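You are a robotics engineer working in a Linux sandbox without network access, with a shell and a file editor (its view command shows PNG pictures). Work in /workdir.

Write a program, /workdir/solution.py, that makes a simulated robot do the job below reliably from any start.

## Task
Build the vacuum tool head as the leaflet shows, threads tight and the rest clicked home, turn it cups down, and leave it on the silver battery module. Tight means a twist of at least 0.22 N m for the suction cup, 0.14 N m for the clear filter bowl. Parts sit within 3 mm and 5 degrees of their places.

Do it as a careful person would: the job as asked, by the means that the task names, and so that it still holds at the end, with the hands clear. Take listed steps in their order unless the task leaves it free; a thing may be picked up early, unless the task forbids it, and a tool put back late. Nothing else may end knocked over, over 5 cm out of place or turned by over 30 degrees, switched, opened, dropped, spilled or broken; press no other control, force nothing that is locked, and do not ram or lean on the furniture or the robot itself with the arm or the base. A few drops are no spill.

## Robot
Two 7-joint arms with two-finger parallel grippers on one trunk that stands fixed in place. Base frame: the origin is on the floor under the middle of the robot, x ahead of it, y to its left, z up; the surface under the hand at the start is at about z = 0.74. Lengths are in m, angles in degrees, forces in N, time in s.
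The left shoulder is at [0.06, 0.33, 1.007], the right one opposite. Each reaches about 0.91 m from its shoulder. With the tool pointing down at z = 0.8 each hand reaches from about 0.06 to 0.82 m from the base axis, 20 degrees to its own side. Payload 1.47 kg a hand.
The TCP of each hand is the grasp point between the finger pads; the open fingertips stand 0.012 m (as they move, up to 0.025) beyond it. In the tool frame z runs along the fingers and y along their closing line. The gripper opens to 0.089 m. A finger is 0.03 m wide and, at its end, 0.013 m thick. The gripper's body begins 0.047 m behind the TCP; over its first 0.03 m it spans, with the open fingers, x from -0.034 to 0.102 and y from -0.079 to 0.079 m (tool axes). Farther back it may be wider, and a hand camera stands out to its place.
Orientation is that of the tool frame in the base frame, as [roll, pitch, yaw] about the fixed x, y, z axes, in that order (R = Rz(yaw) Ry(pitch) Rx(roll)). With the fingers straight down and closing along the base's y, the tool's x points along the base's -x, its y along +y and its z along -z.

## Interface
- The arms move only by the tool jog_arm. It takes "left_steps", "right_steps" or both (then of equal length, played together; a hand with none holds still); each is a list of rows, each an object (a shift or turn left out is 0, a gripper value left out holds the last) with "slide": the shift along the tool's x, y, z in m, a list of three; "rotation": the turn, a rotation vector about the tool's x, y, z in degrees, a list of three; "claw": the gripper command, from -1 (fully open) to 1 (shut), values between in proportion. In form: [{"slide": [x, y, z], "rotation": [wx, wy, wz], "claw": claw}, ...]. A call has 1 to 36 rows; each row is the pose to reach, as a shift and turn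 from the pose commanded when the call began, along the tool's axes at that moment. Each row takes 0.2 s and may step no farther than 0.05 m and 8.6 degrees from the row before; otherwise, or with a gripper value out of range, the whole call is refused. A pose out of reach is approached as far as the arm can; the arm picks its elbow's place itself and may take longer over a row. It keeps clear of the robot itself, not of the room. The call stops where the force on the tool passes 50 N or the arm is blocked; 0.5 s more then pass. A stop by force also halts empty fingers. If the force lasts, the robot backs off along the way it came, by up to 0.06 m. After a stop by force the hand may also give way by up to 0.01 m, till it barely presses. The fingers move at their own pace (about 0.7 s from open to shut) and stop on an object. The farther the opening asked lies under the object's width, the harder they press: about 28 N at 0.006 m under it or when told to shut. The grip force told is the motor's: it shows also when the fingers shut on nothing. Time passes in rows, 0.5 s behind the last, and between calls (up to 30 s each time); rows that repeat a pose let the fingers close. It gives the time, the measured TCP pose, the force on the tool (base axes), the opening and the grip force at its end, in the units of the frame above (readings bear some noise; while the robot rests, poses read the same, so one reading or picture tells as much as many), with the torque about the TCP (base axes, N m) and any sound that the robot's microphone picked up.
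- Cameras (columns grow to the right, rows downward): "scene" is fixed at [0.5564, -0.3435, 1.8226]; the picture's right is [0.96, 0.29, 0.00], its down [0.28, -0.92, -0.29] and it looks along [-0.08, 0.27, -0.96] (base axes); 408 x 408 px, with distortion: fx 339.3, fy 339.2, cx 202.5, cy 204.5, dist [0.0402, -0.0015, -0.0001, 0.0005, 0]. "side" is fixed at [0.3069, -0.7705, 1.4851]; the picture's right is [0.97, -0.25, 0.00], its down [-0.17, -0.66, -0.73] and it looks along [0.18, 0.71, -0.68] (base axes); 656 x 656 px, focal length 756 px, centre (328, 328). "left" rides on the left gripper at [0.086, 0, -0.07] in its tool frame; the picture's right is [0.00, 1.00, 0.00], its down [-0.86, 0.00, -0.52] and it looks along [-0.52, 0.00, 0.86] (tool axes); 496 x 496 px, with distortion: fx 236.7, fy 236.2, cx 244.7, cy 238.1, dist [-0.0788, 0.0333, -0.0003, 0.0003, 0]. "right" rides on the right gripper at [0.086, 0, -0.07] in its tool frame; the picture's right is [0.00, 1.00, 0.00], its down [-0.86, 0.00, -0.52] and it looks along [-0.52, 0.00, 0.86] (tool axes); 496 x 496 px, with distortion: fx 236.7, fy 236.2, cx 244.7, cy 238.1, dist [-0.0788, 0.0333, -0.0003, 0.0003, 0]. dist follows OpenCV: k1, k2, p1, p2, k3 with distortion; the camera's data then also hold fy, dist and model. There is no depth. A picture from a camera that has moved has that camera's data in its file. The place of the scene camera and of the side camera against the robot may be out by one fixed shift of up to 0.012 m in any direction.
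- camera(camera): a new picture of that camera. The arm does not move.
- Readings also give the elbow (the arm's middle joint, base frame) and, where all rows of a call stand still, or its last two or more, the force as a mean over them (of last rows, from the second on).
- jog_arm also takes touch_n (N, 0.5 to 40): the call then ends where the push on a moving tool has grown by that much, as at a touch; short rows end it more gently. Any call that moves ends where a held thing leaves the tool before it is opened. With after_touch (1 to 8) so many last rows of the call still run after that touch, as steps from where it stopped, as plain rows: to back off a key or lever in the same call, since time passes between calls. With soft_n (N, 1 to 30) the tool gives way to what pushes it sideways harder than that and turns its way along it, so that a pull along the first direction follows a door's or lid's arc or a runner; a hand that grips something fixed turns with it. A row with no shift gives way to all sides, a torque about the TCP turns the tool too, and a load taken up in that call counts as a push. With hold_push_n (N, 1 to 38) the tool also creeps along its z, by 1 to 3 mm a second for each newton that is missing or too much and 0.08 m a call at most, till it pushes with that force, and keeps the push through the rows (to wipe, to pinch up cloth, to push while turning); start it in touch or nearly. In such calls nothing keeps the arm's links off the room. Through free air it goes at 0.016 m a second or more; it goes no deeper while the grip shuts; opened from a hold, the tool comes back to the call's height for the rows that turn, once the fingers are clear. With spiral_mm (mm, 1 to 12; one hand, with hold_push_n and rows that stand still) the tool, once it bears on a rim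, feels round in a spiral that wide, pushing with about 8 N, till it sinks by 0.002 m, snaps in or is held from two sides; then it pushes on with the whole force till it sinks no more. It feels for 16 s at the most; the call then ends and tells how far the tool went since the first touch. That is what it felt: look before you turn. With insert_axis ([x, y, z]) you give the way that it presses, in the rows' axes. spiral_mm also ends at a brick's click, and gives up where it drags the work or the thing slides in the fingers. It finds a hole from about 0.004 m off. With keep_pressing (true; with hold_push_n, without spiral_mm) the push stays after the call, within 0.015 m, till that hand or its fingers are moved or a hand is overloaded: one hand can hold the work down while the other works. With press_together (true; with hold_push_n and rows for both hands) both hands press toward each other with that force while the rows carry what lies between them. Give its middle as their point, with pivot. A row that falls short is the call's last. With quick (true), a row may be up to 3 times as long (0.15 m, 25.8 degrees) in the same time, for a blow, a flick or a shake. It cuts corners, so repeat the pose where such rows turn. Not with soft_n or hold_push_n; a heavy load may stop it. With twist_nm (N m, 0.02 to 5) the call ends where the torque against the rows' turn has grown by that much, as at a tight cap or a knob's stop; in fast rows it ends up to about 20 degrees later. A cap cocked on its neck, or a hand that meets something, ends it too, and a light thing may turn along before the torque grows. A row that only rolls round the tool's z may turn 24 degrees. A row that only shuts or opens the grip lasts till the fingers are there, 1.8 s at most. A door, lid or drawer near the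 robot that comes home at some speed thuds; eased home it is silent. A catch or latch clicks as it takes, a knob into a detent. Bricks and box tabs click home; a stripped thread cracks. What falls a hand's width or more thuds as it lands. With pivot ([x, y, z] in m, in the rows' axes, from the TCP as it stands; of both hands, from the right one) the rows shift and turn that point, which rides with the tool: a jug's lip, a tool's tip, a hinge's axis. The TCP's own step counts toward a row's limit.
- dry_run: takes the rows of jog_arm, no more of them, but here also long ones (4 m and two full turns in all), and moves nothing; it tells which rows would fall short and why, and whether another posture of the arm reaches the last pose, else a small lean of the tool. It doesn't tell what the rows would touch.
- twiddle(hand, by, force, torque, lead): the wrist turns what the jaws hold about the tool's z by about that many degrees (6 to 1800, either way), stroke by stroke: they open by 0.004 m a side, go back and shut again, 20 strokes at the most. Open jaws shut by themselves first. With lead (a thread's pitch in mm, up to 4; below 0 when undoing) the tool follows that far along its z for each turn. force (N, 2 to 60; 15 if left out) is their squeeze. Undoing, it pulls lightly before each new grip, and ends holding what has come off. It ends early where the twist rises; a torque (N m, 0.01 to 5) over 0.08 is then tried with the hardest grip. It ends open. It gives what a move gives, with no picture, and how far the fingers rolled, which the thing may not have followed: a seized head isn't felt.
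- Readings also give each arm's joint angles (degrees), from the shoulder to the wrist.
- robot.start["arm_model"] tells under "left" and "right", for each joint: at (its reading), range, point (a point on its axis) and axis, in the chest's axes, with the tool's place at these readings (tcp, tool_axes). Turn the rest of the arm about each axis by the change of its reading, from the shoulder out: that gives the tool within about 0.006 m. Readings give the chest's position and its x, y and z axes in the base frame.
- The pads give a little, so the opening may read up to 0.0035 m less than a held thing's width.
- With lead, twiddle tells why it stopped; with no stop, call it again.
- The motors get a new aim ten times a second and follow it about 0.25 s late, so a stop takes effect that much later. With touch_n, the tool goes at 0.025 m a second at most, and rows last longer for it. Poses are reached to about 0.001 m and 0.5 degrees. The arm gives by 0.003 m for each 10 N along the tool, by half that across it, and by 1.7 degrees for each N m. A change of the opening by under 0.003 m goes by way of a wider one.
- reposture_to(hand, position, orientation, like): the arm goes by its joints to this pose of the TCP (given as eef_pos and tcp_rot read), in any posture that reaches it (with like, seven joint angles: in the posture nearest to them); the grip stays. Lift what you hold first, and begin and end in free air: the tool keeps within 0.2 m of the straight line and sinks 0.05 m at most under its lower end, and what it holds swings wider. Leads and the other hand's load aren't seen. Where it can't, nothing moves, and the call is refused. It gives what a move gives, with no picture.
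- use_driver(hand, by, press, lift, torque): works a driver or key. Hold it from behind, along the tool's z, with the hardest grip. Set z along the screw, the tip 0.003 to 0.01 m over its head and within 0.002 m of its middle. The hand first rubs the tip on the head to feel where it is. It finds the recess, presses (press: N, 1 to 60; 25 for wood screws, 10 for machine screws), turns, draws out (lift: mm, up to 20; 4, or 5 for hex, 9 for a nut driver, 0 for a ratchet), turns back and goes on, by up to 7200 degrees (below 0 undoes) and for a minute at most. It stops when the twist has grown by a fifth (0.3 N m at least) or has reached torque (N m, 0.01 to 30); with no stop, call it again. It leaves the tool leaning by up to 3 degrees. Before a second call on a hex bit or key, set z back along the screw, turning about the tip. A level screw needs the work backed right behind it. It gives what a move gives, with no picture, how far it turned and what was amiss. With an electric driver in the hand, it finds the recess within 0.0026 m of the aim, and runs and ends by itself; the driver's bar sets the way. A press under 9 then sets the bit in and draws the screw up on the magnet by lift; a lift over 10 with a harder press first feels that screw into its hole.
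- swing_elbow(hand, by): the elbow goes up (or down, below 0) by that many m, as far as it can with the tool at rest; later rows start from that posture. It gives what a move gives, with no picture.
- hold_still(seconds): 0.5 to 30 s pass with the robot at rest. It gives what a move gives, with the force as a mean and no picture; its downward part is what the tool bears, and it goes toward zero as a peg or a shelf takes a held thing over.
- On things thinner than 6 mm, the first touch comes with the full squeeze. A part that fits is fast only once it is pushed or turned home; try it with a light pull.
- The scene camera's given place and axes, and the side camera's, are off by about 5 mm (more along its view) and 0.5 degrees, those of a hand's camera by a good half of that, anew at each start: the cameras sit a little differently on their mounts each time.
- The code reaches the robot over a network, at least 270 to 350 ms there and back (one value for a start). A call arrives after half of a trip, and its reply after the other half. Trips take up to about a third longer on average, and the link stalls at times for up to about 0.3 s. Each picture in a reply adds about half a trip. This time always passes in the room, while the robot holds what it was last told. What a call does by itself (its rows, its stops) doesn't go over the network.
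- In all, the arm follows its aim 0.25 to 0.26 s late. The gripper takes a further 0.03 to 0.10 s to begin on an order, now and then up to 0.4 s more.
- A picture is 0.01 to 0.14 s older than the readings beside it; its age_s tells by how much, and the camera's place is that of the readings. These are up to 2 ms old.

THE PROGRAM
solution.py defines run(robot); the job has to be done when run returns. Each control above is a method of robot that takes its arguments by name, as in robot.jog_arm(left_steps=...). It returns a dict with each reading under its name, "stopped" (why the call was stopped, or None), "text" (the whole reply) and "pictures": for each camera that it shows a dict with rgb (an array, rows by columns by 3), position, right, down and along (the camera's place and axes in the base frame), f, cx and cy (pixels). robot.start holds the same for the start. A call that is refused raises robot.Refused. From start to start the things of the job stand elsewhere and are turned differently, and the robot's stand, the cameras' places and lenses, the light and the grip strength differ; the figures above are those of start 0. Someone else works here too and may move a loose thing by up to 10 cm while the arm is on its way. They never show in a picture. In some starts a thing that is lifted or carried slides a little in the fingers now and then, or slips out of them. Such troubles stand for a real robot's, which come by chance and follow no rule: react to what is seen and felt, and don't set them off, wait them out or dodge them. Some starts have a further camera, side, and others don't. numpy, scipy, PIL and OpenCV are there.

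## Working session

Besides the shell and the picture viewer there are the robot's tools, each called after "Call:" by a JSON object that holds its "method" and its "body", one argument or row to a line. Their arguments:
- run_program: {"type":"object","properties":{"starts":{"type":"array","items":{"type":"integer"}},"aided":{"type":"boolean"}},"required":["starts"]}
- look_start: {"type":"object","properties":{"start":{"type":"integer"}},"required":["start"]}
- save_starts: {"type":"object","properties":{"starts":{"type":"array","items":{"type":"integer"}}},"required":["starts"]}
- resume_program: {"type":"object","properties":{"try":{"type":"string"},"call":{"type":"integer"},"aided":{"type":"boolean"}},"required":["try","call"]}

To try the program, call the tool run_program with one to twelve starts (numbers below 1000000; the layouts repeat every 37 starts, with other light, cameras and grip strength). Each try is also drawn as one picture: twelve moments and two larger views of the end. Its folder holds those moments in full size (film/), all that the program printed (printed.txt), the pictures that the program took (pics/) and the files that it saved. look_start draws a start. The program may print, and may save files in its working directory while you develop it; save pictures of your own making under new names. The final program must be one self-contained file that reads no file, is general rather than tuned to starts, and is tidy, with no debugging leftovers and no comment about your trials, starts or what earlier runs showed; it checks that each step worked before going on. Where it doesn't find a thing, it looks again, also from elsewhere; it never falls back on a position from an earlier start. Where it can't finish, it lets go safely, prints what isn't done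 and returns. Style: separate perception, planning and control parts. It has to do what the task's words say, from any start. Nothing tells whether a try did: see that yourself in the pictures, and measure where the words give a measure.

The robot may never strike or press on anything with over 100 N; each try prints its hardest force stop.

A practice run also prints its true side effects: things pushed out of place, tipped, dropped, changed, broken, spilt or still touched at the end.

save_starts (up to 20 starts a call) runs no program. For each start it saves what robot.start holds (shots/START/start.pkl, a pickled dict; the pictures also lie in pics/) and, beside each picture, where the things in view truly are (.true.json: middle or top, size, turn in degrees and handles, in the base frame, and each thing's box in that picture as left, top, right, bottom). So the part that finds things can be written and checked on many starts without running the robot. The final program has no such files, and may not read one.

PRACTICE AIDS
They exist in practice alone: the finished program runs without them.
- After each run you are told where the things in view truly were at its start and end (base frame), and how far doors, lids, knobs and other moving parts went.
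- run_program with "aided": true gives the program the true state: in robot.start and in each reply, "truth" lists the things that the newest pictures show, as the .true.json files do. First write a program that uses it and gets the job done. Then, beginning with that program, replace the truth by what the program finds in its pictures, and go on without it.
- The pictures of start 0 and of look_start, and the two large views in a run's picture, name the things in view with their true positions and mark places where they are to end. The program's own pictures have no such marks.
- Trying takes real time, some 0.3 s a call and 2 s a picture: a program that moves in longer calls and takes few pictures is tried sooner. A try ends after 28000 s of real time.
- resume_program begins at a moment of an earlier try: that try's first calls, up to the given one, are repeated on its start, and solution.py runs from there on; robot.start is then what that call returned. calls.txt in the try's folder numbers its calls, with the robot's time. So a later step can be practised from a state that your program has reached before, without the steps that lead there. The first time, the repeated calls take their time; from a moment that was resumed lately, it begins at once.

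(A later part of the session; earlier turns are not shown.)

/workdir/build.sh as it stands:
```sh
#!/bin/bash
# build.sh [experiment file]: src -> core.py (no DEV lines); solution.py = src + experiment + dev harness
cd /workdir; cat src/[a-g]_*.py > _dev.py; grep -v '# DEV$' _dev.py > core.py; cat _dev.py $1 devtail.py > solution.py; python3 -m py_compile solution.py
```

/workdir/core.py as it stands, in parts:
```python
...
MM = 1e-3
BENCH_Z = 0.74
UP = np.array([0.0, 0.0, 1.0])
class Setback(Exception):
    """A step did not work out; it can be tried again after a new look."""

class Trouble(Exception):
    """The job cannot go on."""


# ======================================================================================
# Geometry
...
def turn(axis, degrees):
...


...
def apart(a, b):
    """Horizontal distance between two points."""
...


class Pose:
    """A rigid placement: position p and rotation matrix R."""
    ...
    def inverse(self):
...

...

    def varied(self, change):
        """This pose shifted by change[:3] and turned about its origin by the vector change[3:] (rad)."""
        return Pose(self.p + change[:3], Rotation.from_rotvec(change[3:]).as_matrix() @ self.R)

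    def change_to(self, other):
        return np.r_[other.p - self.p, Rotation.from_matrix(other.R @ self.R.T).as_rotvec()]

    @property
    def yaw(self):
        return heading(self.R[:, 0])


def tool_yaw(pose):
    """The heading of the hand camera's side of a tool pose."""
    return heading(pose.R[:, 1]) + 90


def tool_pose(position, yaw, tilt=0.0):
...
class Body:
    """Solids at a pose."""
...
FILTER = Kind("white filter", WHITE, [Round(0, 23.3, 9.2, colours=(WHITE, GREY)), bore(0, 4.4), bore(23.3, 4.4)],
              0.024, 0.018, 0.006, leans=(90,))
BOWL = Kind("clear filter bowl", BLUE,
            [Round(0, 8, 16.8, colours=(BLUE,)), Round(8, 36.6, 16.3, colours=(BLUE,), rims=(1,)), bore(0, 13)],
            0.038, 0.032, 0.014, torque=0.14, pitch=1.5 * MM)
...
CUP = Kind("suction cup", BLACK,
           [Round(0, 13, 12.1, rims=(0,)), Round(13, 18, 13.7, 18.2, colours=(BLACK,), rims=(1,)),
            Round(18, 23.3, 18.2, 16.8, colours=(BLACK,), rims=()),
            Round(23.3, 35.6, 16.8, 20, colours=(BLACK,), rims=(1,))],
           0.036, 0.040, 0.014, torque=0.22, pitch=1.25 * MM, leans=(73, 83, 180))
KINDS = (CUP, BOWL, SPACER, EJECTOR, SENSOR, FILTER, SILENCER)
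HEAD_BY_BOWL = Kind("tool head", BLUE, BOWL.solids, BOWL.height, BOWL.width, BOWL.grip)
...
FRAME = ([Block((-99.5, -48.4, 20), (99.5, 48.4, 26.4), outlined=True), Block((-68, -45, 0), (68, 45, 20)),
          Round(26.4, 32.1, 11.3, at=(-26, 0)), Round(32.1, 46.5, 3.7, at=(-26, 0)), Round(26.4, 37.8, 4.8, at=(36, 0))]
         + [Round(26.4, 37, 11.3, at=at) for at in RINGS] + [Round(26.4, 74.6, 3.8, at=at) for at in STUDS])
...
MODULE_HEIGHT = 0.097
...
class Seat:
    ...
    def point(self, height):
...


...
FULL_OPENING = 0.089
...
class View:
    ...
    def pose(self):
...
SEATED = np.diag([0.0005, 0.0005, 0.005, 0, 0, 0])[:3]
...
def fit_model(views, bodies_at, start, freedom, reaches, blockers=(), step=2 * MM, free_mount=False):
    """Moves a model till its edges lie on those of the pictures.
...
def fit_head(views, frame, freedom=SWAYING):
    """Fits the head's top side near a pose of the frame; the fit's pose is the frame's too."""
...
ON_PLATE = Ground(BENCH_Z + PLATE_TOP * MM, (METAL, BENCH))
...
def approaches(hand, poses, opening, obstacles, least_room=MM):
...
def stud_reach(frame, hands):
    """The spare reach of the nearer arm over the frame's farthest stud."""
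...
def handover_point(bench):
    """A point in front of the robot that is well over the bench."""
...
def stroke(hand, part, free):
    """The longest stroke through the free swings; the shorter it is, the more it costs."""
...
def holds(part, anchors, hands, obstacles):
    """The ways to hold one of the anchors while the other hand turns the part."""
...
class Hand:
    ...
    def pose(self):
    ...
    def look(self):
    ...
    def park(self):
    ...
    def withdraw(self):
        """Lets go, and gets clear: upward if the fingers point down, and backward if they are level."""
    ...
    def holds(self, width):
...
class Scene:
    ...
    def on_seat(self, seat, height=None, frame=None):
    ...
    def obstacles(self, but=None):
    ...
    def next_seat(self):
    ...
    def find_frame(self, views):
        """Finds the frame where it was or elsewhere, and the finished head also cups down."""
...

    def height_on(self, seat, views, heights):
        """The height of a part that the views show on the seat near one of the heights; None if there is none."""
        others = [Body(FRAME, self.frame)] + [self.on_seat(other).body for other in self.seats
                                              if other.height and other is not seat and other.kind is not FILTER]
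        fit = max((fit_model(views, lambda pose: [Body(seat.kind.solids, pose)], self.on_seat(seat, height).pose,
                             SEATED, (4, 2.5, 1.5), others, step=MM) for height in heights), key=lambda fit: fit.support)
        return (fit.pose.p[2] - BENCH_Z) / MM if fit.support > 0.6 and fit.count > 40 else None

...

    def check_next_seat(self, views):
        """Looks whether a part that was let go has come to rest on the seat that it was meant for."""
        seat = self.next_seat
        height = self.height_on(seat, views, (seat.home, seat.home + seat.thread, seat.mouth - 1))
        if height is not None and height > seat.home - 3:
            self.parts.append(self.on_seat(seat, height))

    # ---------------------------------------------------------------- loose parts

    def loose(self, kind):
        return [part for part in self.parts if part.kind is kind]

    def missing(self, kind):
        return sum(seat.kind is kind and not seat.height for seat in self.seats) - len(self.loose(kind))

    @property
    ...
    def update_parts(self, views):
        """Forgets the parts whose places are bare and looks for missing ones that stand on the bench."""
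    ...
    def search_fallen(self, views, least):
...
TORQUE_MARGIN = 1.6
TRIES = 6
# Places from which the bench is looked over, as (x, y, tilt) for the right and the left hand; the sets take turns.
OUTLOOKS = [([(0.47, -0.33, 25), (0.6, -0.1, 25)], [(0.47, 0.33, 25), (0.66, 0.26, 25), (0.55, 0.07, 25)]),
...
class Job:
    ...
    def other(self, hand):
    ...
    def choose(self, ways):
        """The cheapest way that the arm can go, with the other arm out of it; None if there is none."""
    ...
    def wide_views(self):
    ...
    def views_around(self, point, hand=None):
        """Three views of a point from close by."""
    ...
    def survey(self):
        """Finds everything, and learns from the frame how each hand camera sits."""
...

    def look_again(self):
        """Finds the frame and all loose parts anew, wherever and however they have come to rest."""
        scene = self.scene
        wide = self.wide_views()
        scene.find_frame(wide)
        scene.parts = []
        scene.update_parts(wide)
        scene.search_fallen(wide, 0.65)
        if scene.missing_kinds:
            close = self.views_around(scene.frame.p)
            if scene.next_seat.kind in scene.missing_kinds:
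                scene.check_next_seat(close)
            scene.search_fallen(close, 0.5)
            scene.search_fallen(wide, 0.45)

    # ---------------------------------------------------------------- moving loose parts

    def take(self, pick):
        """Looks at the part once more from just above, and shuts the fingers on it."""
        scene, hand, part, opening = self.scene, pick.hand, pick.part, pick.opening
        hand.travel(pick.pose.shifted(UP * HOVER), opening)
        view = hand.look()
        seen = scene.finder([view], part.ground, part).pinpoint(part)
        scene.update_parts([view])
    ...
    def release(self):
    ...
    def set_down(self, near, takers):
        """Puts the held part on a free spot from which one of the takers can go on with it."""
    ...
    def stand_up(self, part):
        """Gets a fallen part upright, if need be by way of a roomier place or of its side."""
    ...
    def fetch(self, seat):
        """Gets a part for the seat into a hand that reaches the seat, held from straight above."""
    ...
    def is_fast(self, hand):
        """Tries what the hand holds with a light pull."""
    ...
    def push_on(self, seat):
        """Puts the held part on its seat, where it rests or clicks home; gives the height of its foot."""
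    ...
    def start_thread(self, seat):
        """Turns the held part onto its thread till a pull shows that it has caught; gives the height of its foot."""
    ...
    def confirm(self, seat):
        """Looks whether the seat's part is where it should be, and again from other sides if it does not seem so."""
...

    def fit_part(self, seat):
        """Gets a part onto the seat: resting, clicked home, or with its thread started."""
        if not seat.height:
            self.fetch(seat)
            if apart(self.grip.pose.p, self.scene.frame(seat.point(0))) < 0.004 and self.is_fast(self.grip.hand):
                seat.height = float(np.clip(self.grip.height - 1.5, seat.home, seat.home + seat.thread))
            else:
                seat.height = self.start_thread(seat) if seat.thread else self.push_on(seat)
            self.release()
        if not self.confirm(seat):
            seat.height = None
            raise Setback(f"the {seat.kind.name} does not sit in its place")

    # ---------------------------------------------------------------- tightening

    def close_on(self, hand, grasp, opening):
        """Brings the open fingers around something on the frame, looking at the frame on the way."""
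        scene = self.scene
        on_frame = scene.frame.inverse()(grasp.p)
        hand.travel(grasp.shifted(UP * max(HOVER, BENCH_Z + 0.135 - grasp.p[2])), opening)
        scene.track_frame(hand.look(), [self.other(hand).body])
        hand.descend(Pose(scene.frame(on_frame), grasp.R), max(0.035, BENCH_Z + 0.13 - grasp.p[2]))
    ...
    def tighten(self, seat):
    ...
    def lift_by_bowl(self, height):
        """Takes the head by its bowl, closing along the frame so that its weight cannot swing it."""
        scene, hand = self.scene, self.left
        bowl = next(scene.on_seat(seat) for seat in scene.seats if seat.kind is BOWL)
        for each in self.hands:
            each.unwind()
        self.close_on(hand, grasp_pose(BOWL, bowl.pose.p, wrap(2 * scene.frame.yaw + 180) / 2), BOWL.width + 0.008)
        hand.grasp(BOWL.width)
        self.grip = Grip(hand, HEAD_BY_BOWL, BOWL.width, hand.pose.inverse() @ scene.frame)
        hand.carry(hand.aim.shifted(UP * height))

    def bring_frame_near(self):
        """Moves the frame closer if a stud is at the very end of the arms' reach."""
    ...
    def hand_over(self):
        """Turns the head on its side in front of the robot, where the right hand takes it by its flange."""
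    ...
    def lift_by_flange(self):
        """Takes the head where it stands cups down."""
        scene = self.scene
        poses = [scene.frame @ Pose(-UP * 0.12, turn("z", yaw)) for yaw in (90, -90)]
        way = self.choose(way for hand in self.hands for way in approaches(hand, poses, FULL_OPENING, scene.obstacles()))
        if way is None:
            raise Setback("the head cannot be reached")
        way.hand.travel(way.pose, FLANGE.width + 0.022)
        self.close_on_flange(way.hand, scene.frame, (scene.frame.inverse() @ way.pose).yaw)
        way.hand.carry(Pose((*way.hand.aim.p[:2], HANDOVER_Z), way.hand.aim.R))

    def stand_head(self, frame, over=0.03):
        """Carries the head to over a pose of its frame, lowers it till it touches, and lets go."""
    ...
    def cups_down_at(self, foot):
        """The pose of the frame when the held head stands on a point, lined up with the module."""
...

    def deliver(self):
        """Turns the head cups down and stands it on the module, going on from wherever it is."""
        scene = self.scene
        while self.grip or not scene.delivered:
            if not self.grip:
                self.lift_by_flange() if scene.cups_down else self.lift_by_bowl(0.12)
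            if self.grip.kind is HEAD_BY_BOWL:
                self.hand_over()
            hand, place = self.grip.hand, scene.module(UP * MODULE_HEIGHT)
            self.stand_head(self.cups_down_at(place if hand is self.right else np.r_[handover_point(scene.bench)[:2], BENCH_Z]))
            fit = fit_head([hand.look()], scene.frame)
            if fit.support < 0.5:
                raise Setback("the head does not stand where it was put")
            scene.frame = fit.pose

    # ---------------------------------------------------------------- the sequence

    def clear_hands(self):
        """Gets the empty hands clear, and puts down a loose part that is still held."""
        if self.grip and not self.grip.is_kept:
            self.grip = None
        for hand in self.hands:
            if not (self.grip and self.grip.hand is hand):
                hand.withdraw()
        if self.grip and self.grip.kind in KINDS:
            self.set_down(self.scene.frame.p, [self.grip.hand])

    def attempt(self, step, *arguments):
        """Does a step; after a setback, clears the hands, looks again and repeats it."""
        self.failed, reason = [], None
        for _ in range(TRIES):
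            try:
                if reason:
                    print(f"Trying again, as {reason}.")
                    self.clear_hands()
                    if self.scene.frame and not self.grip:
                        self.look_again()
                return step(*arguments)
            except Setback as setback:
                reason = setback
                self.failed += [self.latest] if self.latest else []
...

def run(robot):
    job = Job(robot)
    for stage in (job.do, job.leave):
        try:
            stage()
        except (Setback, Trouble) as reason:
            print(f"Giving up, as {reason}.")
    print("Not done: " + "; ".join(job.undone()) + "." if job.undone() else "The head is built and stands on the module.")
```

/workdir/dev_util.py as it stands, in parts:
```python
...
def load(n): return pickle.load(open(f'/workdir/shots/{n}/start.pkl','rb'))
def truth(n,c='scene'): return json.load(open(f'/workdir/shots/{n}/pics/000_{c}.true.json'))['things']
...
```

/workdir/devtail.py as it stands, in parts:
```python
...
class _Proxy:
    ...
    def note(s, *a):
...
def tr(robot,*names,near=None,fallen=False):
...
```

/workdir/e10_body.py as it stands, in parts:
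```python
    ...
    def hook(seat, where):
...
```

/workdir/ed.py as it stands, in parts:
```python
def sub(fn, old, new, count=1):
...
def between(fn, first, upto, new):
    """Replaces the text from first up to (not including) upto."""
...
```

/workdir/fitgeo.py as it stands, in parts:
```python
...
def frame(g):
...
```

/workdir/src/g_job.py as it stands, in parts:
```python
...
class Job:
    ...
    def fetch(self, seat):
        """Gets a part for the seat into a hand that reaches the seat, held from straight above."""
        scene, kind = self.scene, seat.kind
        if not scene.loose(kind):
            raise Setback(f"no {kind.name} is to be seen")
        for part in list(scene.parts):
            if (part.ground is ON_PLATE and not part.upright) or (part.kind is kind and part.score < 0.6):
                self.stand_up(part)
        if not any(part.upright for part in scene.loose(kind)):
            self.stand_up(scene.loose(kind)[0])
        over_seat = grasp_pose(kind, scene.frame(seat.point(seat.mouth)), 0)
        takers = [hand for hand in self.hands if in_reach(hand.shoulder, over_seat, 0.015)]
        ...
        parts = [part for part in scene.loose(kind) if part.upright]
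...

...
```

```bash
cd /workdir && export OMP_NUM_THREADS=1 OPENBLAS_NUM_THREADS=1; cat > p.py <<'E'
from ed import *
between(F, "    def height_on(self, seat, views, heights):", "    # ---------------------------------------------------------------- loose parts", '''    def fit_on(self, seat, views, heights):
        """Fits the seat's part to the views, on the seat and near one of the heights."""
        others = [Body(FRAME, self.frame)] + [self.on_seat(other).body for other in self.seats
                                              if other.height and other is not seat and other.kind is not FILTER]
        fits = [fit_model(views, lambda pose: [Body(seat.kind.solids, pose)], self.on_seat(seat, height).pose,
                          SEATED, (4, 2.5, 1.5), others, step=MM) for height in heights]
        fit = max(fits, key=lambda fit: fit.support)
        note('sits', seat.kind.name, self.frame.inverse()(fit.pose.p) * 1000 - [*seat.at, 0], np.array(heights), '%.2f' % fit.support, fit.count)  # DEV
        return fit

    def height_on(self, seat, views, heights):
        """The height of a part that the views show on the seat near one of the heights; None if there is none."""
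        fit = self.fit_on(seat, views, heights)
        return (fit.pose.p[2] - BENCH_Z) / MM if fit.support > 0.6 and fit.count > 40 else None

    def is_seated(self, seat, views):
        height = self.height_on(seat, views, [seat.height])
        return height is not None and abs(height - seat.height) < 3

    def check_seats(self, views):
        """Takes the seats as empty again whose parts the views should show but do not."""
        for seat in self.seats[::-1]:
            fit = self.fit_on(seat, views, [seat.height]) if seat.height else None
            if fit and fit.count > 60 and fit.support < 0.35:
                seat.height, seat.tight = None, False

    def check_next_seat(self, views):
        """Looks whether a part that was let go has come to rest on the seat that it was meant for."""
        seat = self.next_seat
        height = self.height_on(seat, views, (seat.home, seat.home + seat.thread, seat.mouth - 1))
        if height is not None and height > seat.home - 3:
            self.parts.append(self.on_seat(seat, height))

''')
sub(F, '''    @property
    def cups_down(self):''', '''    @property
    def slack_seat(self):
        """A seat whose part is on its thread but not yet tight."""
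        return next((seat for seat in self.seats if seat.thread and seat.height and not seat.tight), None)

    def seat_of(self, kind):
        return next(seat for seat in self.seats if seat.kind is kind)

    @property
    def cups_down(self):''')
between(G, "    def look_again(self):", "    # ---------------------------------------------------------------- moving loose parts", '''    def inspect(self):
        """Looks from three sides whether all that was fitted is still on the frame; gives the views."""
        scene = self.scene
        views = self.views_around(scene.frame.p)
        scene.find_frame(views)
        scene.check_seats(views)
        return views

    def look_again(self):
        """Finds the frame and all loose parts anew, wherever and however they have come to rest."""
        scene = self.scene
        wide = self.wide_views()
        scene.find_frame(wide)
        if scene.cups_down:
            return
        close = self.inspect()
        scene.parts = []
        scene.update_parts(wide)
        scene.search_fallen(wide, 0.65)
        if scene.missing_kinds:
            if scene.next_seat.kind in scene.missing_kinds:
                scene.check_next_seat(close)
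            scene.search_fallen(close, 0.5)
            scene.search_fallen(wide, 0.45)

''')
sub(G, '''            if (part.ground is ON_PLATE and not part.upright) or (part.kind is kind and part.score < 0.6):
                self.stand_up(part)
''', '''            in_the_way, unsure = part.ground is ON_PLATE and not part.upright, part.kind is kind and part.score < 0.6
            if (in_the_way or unsure) and part in scene.parts:
                self.stand_up(part)
''')
between(G, "    def fit_part(self, seat):", "    # ---------------------------------------------------------------- tightening", '''    def fit_part(self, seat):
        """Gets a part onto the seat: resting, clicked home, or with its thread started."""
        self.fetch(seat)
        if apart(self.grip.pose.p, self.scene.frame(seat.point(0))) < 0.004 and self.is_fast(self.grip.hand):
            seat.height = float(np.clip(self.grip.height - 1.5, seat.home, seat.home + seat.thread))
        else:
            seat.height = self.start_thread(seat) if seat.thread else self.push_on(seat)
        self.release()
        if not self.confirm(seat):
            seat.height = None
            raise Setback(f"the {seat.kind.name} does not sit in its place")

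''')
sub(G, '''        bowl = next(scene.on_seat(seat) for seat in scene.seats if seat.kind is BOWL)
''', '''        bowl = scene.on_seat(scene.seat_of(BOWL))
''')
between(G, "    def deliver(self):", "def run(robot):", '''    def deliver(self):
        """Turns the head cups down and stands it on the module, going on from wherever it is."""
        scene = self.scene
        if not self.grip:
            if scene.cups_down:
                self.lift_by_flange()
            else:
                self.inspect()
                if scene.next_seat:
                    raise Setback(f"the {scene.next_seat.kind.name} is no longer on the frame")
                self.lift_by_bowl(0.12)
            self.hook(None, 'lifted')  # DEV
        if self.grip.kind is HEAD_BY_BOWL:
            self.hand_over()
        hand, on_bench = self.grip.hand, np.r_[handover_point(scene.bench)[:2], BENCH_Z]
        self.hook(None, 'turned')  # DEV
        self.stand_head(self.cups_down_at(scene.module(UP * MODULE_HEIGHT) if hand is self.right else on_bench))
        fit = fit_head([hand.look()], scene.frame)
        note('stands', scene.frame.change_to(fit.pose) * [1000, 1000, 1000, 57.3, 57.3, 57.3], '%.2f' % fit.support, fit.count)  # DEV
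        if fit.support < 0.5:
            raise Setback("the head does not stand where it was put")
        scene.frame = fit.pose

    # ---------------------------------------------------------------- the sequence

    def undone(self):
        """What is left to do, in words."""
        seats = self.scene.seats
        left = [f"fit the {seat.kind.name} at {seat.at}" for seat in seats if not seat.height]
        left += [f"tighten the {seat.kind.name} at {seat.at}" for seat in seats if seat.thread and not seat.tight]
        if left or self.grip or not self.scene.delivered:
            left.append("stand the head on the module")
        return left

    def advance(self):
        """Does the first step that is not yet done. Screwed parts of one kind are all started before any is tightened."""
        scene = self.scene
        if not scene.bench:
            return self.survey()
        empty, slack = scene.next_seat, scene.slack_seat
        if not empty and not slack:
            return self.deliver()
        if scene.seat_of(BOWL).tight:
            self.bring_frame_near()
        if slack and (not empty or scene.seats.index(empty) > scene.seats.index(slack) and empty.kind is not slack.kind):
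            return self.tighten(slack)
        return self.fit_part(empty)

    def clear_hands(self):
        """Gets the empty hands clear, and puts down a loose part that is still held."""
        if self.grip and not self.grip.is_kept:
            self.grip = None
        for hand in self.hands:
            if not (self.grip and self.grip.hand is hand):
                hand.withdraw()
        if self.grip and self.grip.kind in KINDS:
            self.set_down(self.scene.frame.p, [self.grip.hand])

    def do(self):
        """Works step by step; after a setback, clears the hands and looks again before going on."""
        setbacks, in_a_row = 0, 0
        while in_a_row or self.undone():
            try:
                if in_a_row:
                    self.clear_hands()
                    if self.scene.bench and not self.grip:
                        self.look_again()
                if self.undone():
                    self.advance()
                self.failed, in_a_row = [], 0
            except Setback as setback:
                note('SETBACK', setback); tr(self.link.robot, '', fallen=True)  # DEV
                self.failed += [self.latest] if self.latest else []
                setbacks, in_a_row = setbacks + 1, in_a_row + 1
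                if in_a_row >= TRIES or setbacks >= 4 * TRIES:
                    raise
                print(f"Trying again, as {setback}.")

    def leave(self):
        """Puts down whatever is held and takes the hands away."""
        self.clear_hands()
        if self.grip:
            on_module = self.scene.module(UP * MODULE_HEIGHT)
            self.stand_head(self.scene.frame if self.grip.kind is HEAD_BY_BOWL else self.cups_down_at(on_module))
        for hand in self.hands:
            hand.park()


''')
between(G, "def run(robot):", None, '''def run(robot):
    job = Job(robot)
    for stage in (job.do, job.leave):
        try:
            stage()
        except Setback as reason:
            print(f"Giving up, as {reason}.")
    undone = job.undone()
    print(f"Not done: {'; '.join(undone)}." if undone else "The head is built and stands on the module.")
''')
sub(A, '''class Trouble(Exception):
    """The job cannot go on."""


''', '')
E
python p.py; sed -i 's/(Setback, Trouble)/Setback/' e10_body.py; ./build.sh; python lint.py core.py | grep -v 'unused local'
cat > t_plan.py <<'E'
import sys,time
from core import *
from dev_util import truth, load
class H:
    def __init__(s,st,name):
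        s.name=name; s.shoulder=np.array(st["chest position"])+st["arm_model"][name]["point"][0]
def scene_of(n):
    T=truth(n); s=Scene()
    fr=[t for t in T if 'frame' in t['name']][0]; mo=[t for t in T if 'module' in t['name']][0]
    s.frame=Pose((*fr['centre'][:2],BENCH_Z),turn('z',fr['yaw'])); s.module=Pose((*mo['top'][:2],BENCH_Z),turn('z',mo['yaw']))
    st=load(n); return s,(H(st,'left'),H(st,'right'))
if __name__=='__main__':
  for n in (map(int,sys.argv[1:]) if sys.argv[1:] else range(37)):
    s,hands=scene_of(n); out=[]; t0=time.process_time()
    for seat in s.seats: seat.height=seat.home
    for seat in s.seats[10:]:
        anchors=[s.on_seat(o) for o in s.seats if o.kind is CUP and o.at[0]!=seat.at[0]]
        P=sorted((h for h in holds(s.on_seat(seat),anchors,hands,s.obstacles()) if h.cost<np.inf),key=lambda h:h.cost)
        out.append('%s%3d t%2d n%2d'%(P[0].stroke.hand.name[0],P[0].stroke.arc[0]-P[0].stroke.arc[1],np.degrees(np.arccos(-P[0].pose.R[2,2]))+.5,len(P)) if P else '    NONE    ')
    print('%2d'%n,' | '.join(out),'reach %.0f'%(1000*stud_reach(s.frame,hands)),'%.0fs'%(time.process_time()-t0),flush=True)
E
(python t_plan.py $(seq 0 2 36) > v/pa.txt &  python t_plan.py $(seq 1 2 35) > v/pb.txt; wait); sort -n v/pa.txt v/pb.txt
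```

```text
unused globals ['run']
long lines [524, 726, 1329, 1637, 1688, 1903, 2090, 2148, 2157]
 0 l190 t55 n26 | l180 t25 n28 | r170 t40 n29 | r190 t25 n30 reach 165 6s
 1 l170 t40 n26 | l180 t25 n27 | r180 t55 n29 | r180 t25 n30 reach 176 6s
 2 l170 t40 n27 | l180 t25 n29 | r170 t55 n28 | r170 t25 n29 reach 247 5s
 3 l180 t40 n25 | l190 t25 n25 | r180 t55 n25 | r180 t25 n29 reach 132 4s
 4 l200 t55 n25 | l180 t25 n24 | r160 t40 n26 | r180 t25 n28 reach 212 5s
 5 l190 t55 n26 | l180 t25 n28 | r170 t40 n26 | r190 t25 n26 reach 164 5s
 6 l200 t25 n22 | l230 t40 n17 | r300 t55 n15 | r300 t55 n22 reach 85 5s
 7 l190 t55 n26 | l180 t25 n27 | r170 t40 n26 | r180 t25 n26 reach 185 7s
 8 r170 t25 n29 | r180 t55 n25 | l190 t25 n29 | l170 t25 n28 reach 197 7s
 9 r180 t25 n28 | r170 t55 n26 | l200 t25 n26 | l170 t25 n24 reach 81 6s
10 r200 t25 n38 | r180 t40 n34 | l180 t25 n15 | l120 t25 n13 reach 244 7s
11 l180 t40 n25 | l190 t25 n26 | r180 t55 n25 | r180 t25 n29 reach 162 7s
12 l170 t40 n26 | l180 t25 n27 | r180 t55 n29 | r180 t25 n30 reach 173 7s
13 r190 t25 n34 | r170 t40 n29 | l170 t25 n24 | l150 t40 n21 reach 246 7s
14 r200 t25 n33 | r190 t40 n28 | l180 t40 n27 | l170 t55 n23 reach 172 8s
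15 r180 t40 n29 | r300 t55 n25 | l190 t25 n30 | l180 t40 n26 reach 218 7s
16 l170 t40 n26 | l190 t25 n28 | r160 t40 n27 | r180 t25 n29 reach 189 8s
17 l170 t40 n26 | l190 t25 n28 | r170 t40 n28 | r190 t25 n30 reach 116 8s
18 r180 t25 n30 | r180 t55 n29 | l180 t25 n27 | l170 t40 n26 reach 171 8s
19 l170 t40 n25 | l190 t25 n26 | r180 t55 n28 | r180 t25 n30 reach 160 7s
20 r300 t55 n14 | l140 t40 n10 | l300 t55 n11 | l250 t40 n18 reach 12 3s
21 l170 t40 n25 | l190 t25 n26 | r180 t55 n28 | r180 t25 n30 reach 156 7s
22 r170 t25 n29 | r170 t55 n25 | l190 t25 n32 | l180 t40 n28 reach 222 8s
23 r170 t25 n27 | r170 t55 n25 | l200 t25 n28 | l180 t25 n27 reach 119 8s
24 l180 t55 n24 | l180 t25 n27 | r170 t25 n25 | r200 t25 n26 reach 101 8s
25 r200 t25 n33 | r180 t40 n30 | l170 t25 n28 | l200 t55 n24 reach 181 8s
26 l170 t40 n25 | l180 t25 n28 | r170 t40 n28 | r190 t25 n30 reach 123 7s
27 l170 t40 n23 | l180 t25 n26 | r170 t40 n28 | r190 t25 n30 reach 137 8s
28 r180 t25 n29 | r170 t40 n27 | l180 t25 n27 | l180 t55 n25 reach 194 7s
29 r300 t55 n19 | l300 t55 n24 | r230 t25 n38 | l250 t25 n33 reach 122 7s
30 l160 t40 n24 | l180 t25 n23 | r180 t55 n27 | r180 t25 n30 reach 238 7s
31 l180 t40 n25 | l190 t25 n26 | r180 t55 n25 | r180 t25 n29 reach 163 6s
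32 r300 t55 n16 | r170 t55 n16 | r240 t25 n32 | l240 t25 n31 reach 68 5s
33 l200 t40 n26 | l210 t25 n25 | r170 t55 n26 | r170 t25 n27 reach 115 6s
34 r300 t55 n20 | l300 t55 n28 | r230 t25 n38 | l250 t25 n33 reach 202 5s
35 r170 t25 n28 | r300 t55 n23 | l190 t25 n29 | l170 t25 n28 reach 197 5s
36 r170 t25 n24 | r300 t55 n21 | l190 t25 n31 | l170 t40 n28 reach 216 6s
```

```bash
cd /workdir && export OMP_NUM_THREADS=1 OPENBLAS_NUM_THREADS=1; cat > p.py <<'E'
from ed import *
sub(G, '''        way = self.choose(way for hand in self.hands for way in approaches(hand, poses, FULL_OPENING, scene.obstacles()))
''', '''        way = (self.choose(approaches(self.right, poses, FULL_OPENING, scene.obstacles()))
               or self.choose(approaches(self.left, poses, FULL_OPENING, scene.obstacles())))
''')
between(G, "    def do(self):", "    def leave(self):", '''    def do(self):
        """Works step by step; after a setback, clears the hands and looks again before going on."""
        setbacks = 0
        for _ in range(MOST_STEPS):
            try:
                if setbacks:
                    self.clear_hands()
                    if self.scene.bench and not self.grip:
                        self.look_again()
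                if not self.undone():
                    return
                self.advance()
                self.failed, setbacks = [], 0
            except Setback as setback:
                note('SETBACK', setback); tr(self.link.robot, '', fallen=True)  # DEV
                self.failed += [self.latest] if self.latest else []
                setbacks += 1
                if setbacks == TRIES:
                    raise
                print(f"Trying again, as {setback}.")

''')
sub(G, "TRIES = 6\n", "TRIES, MOST_STEPS = 6, 50\n")
E
python p.py; ./build.sh; cp core.py core6.py
```

```text
(no output)
```

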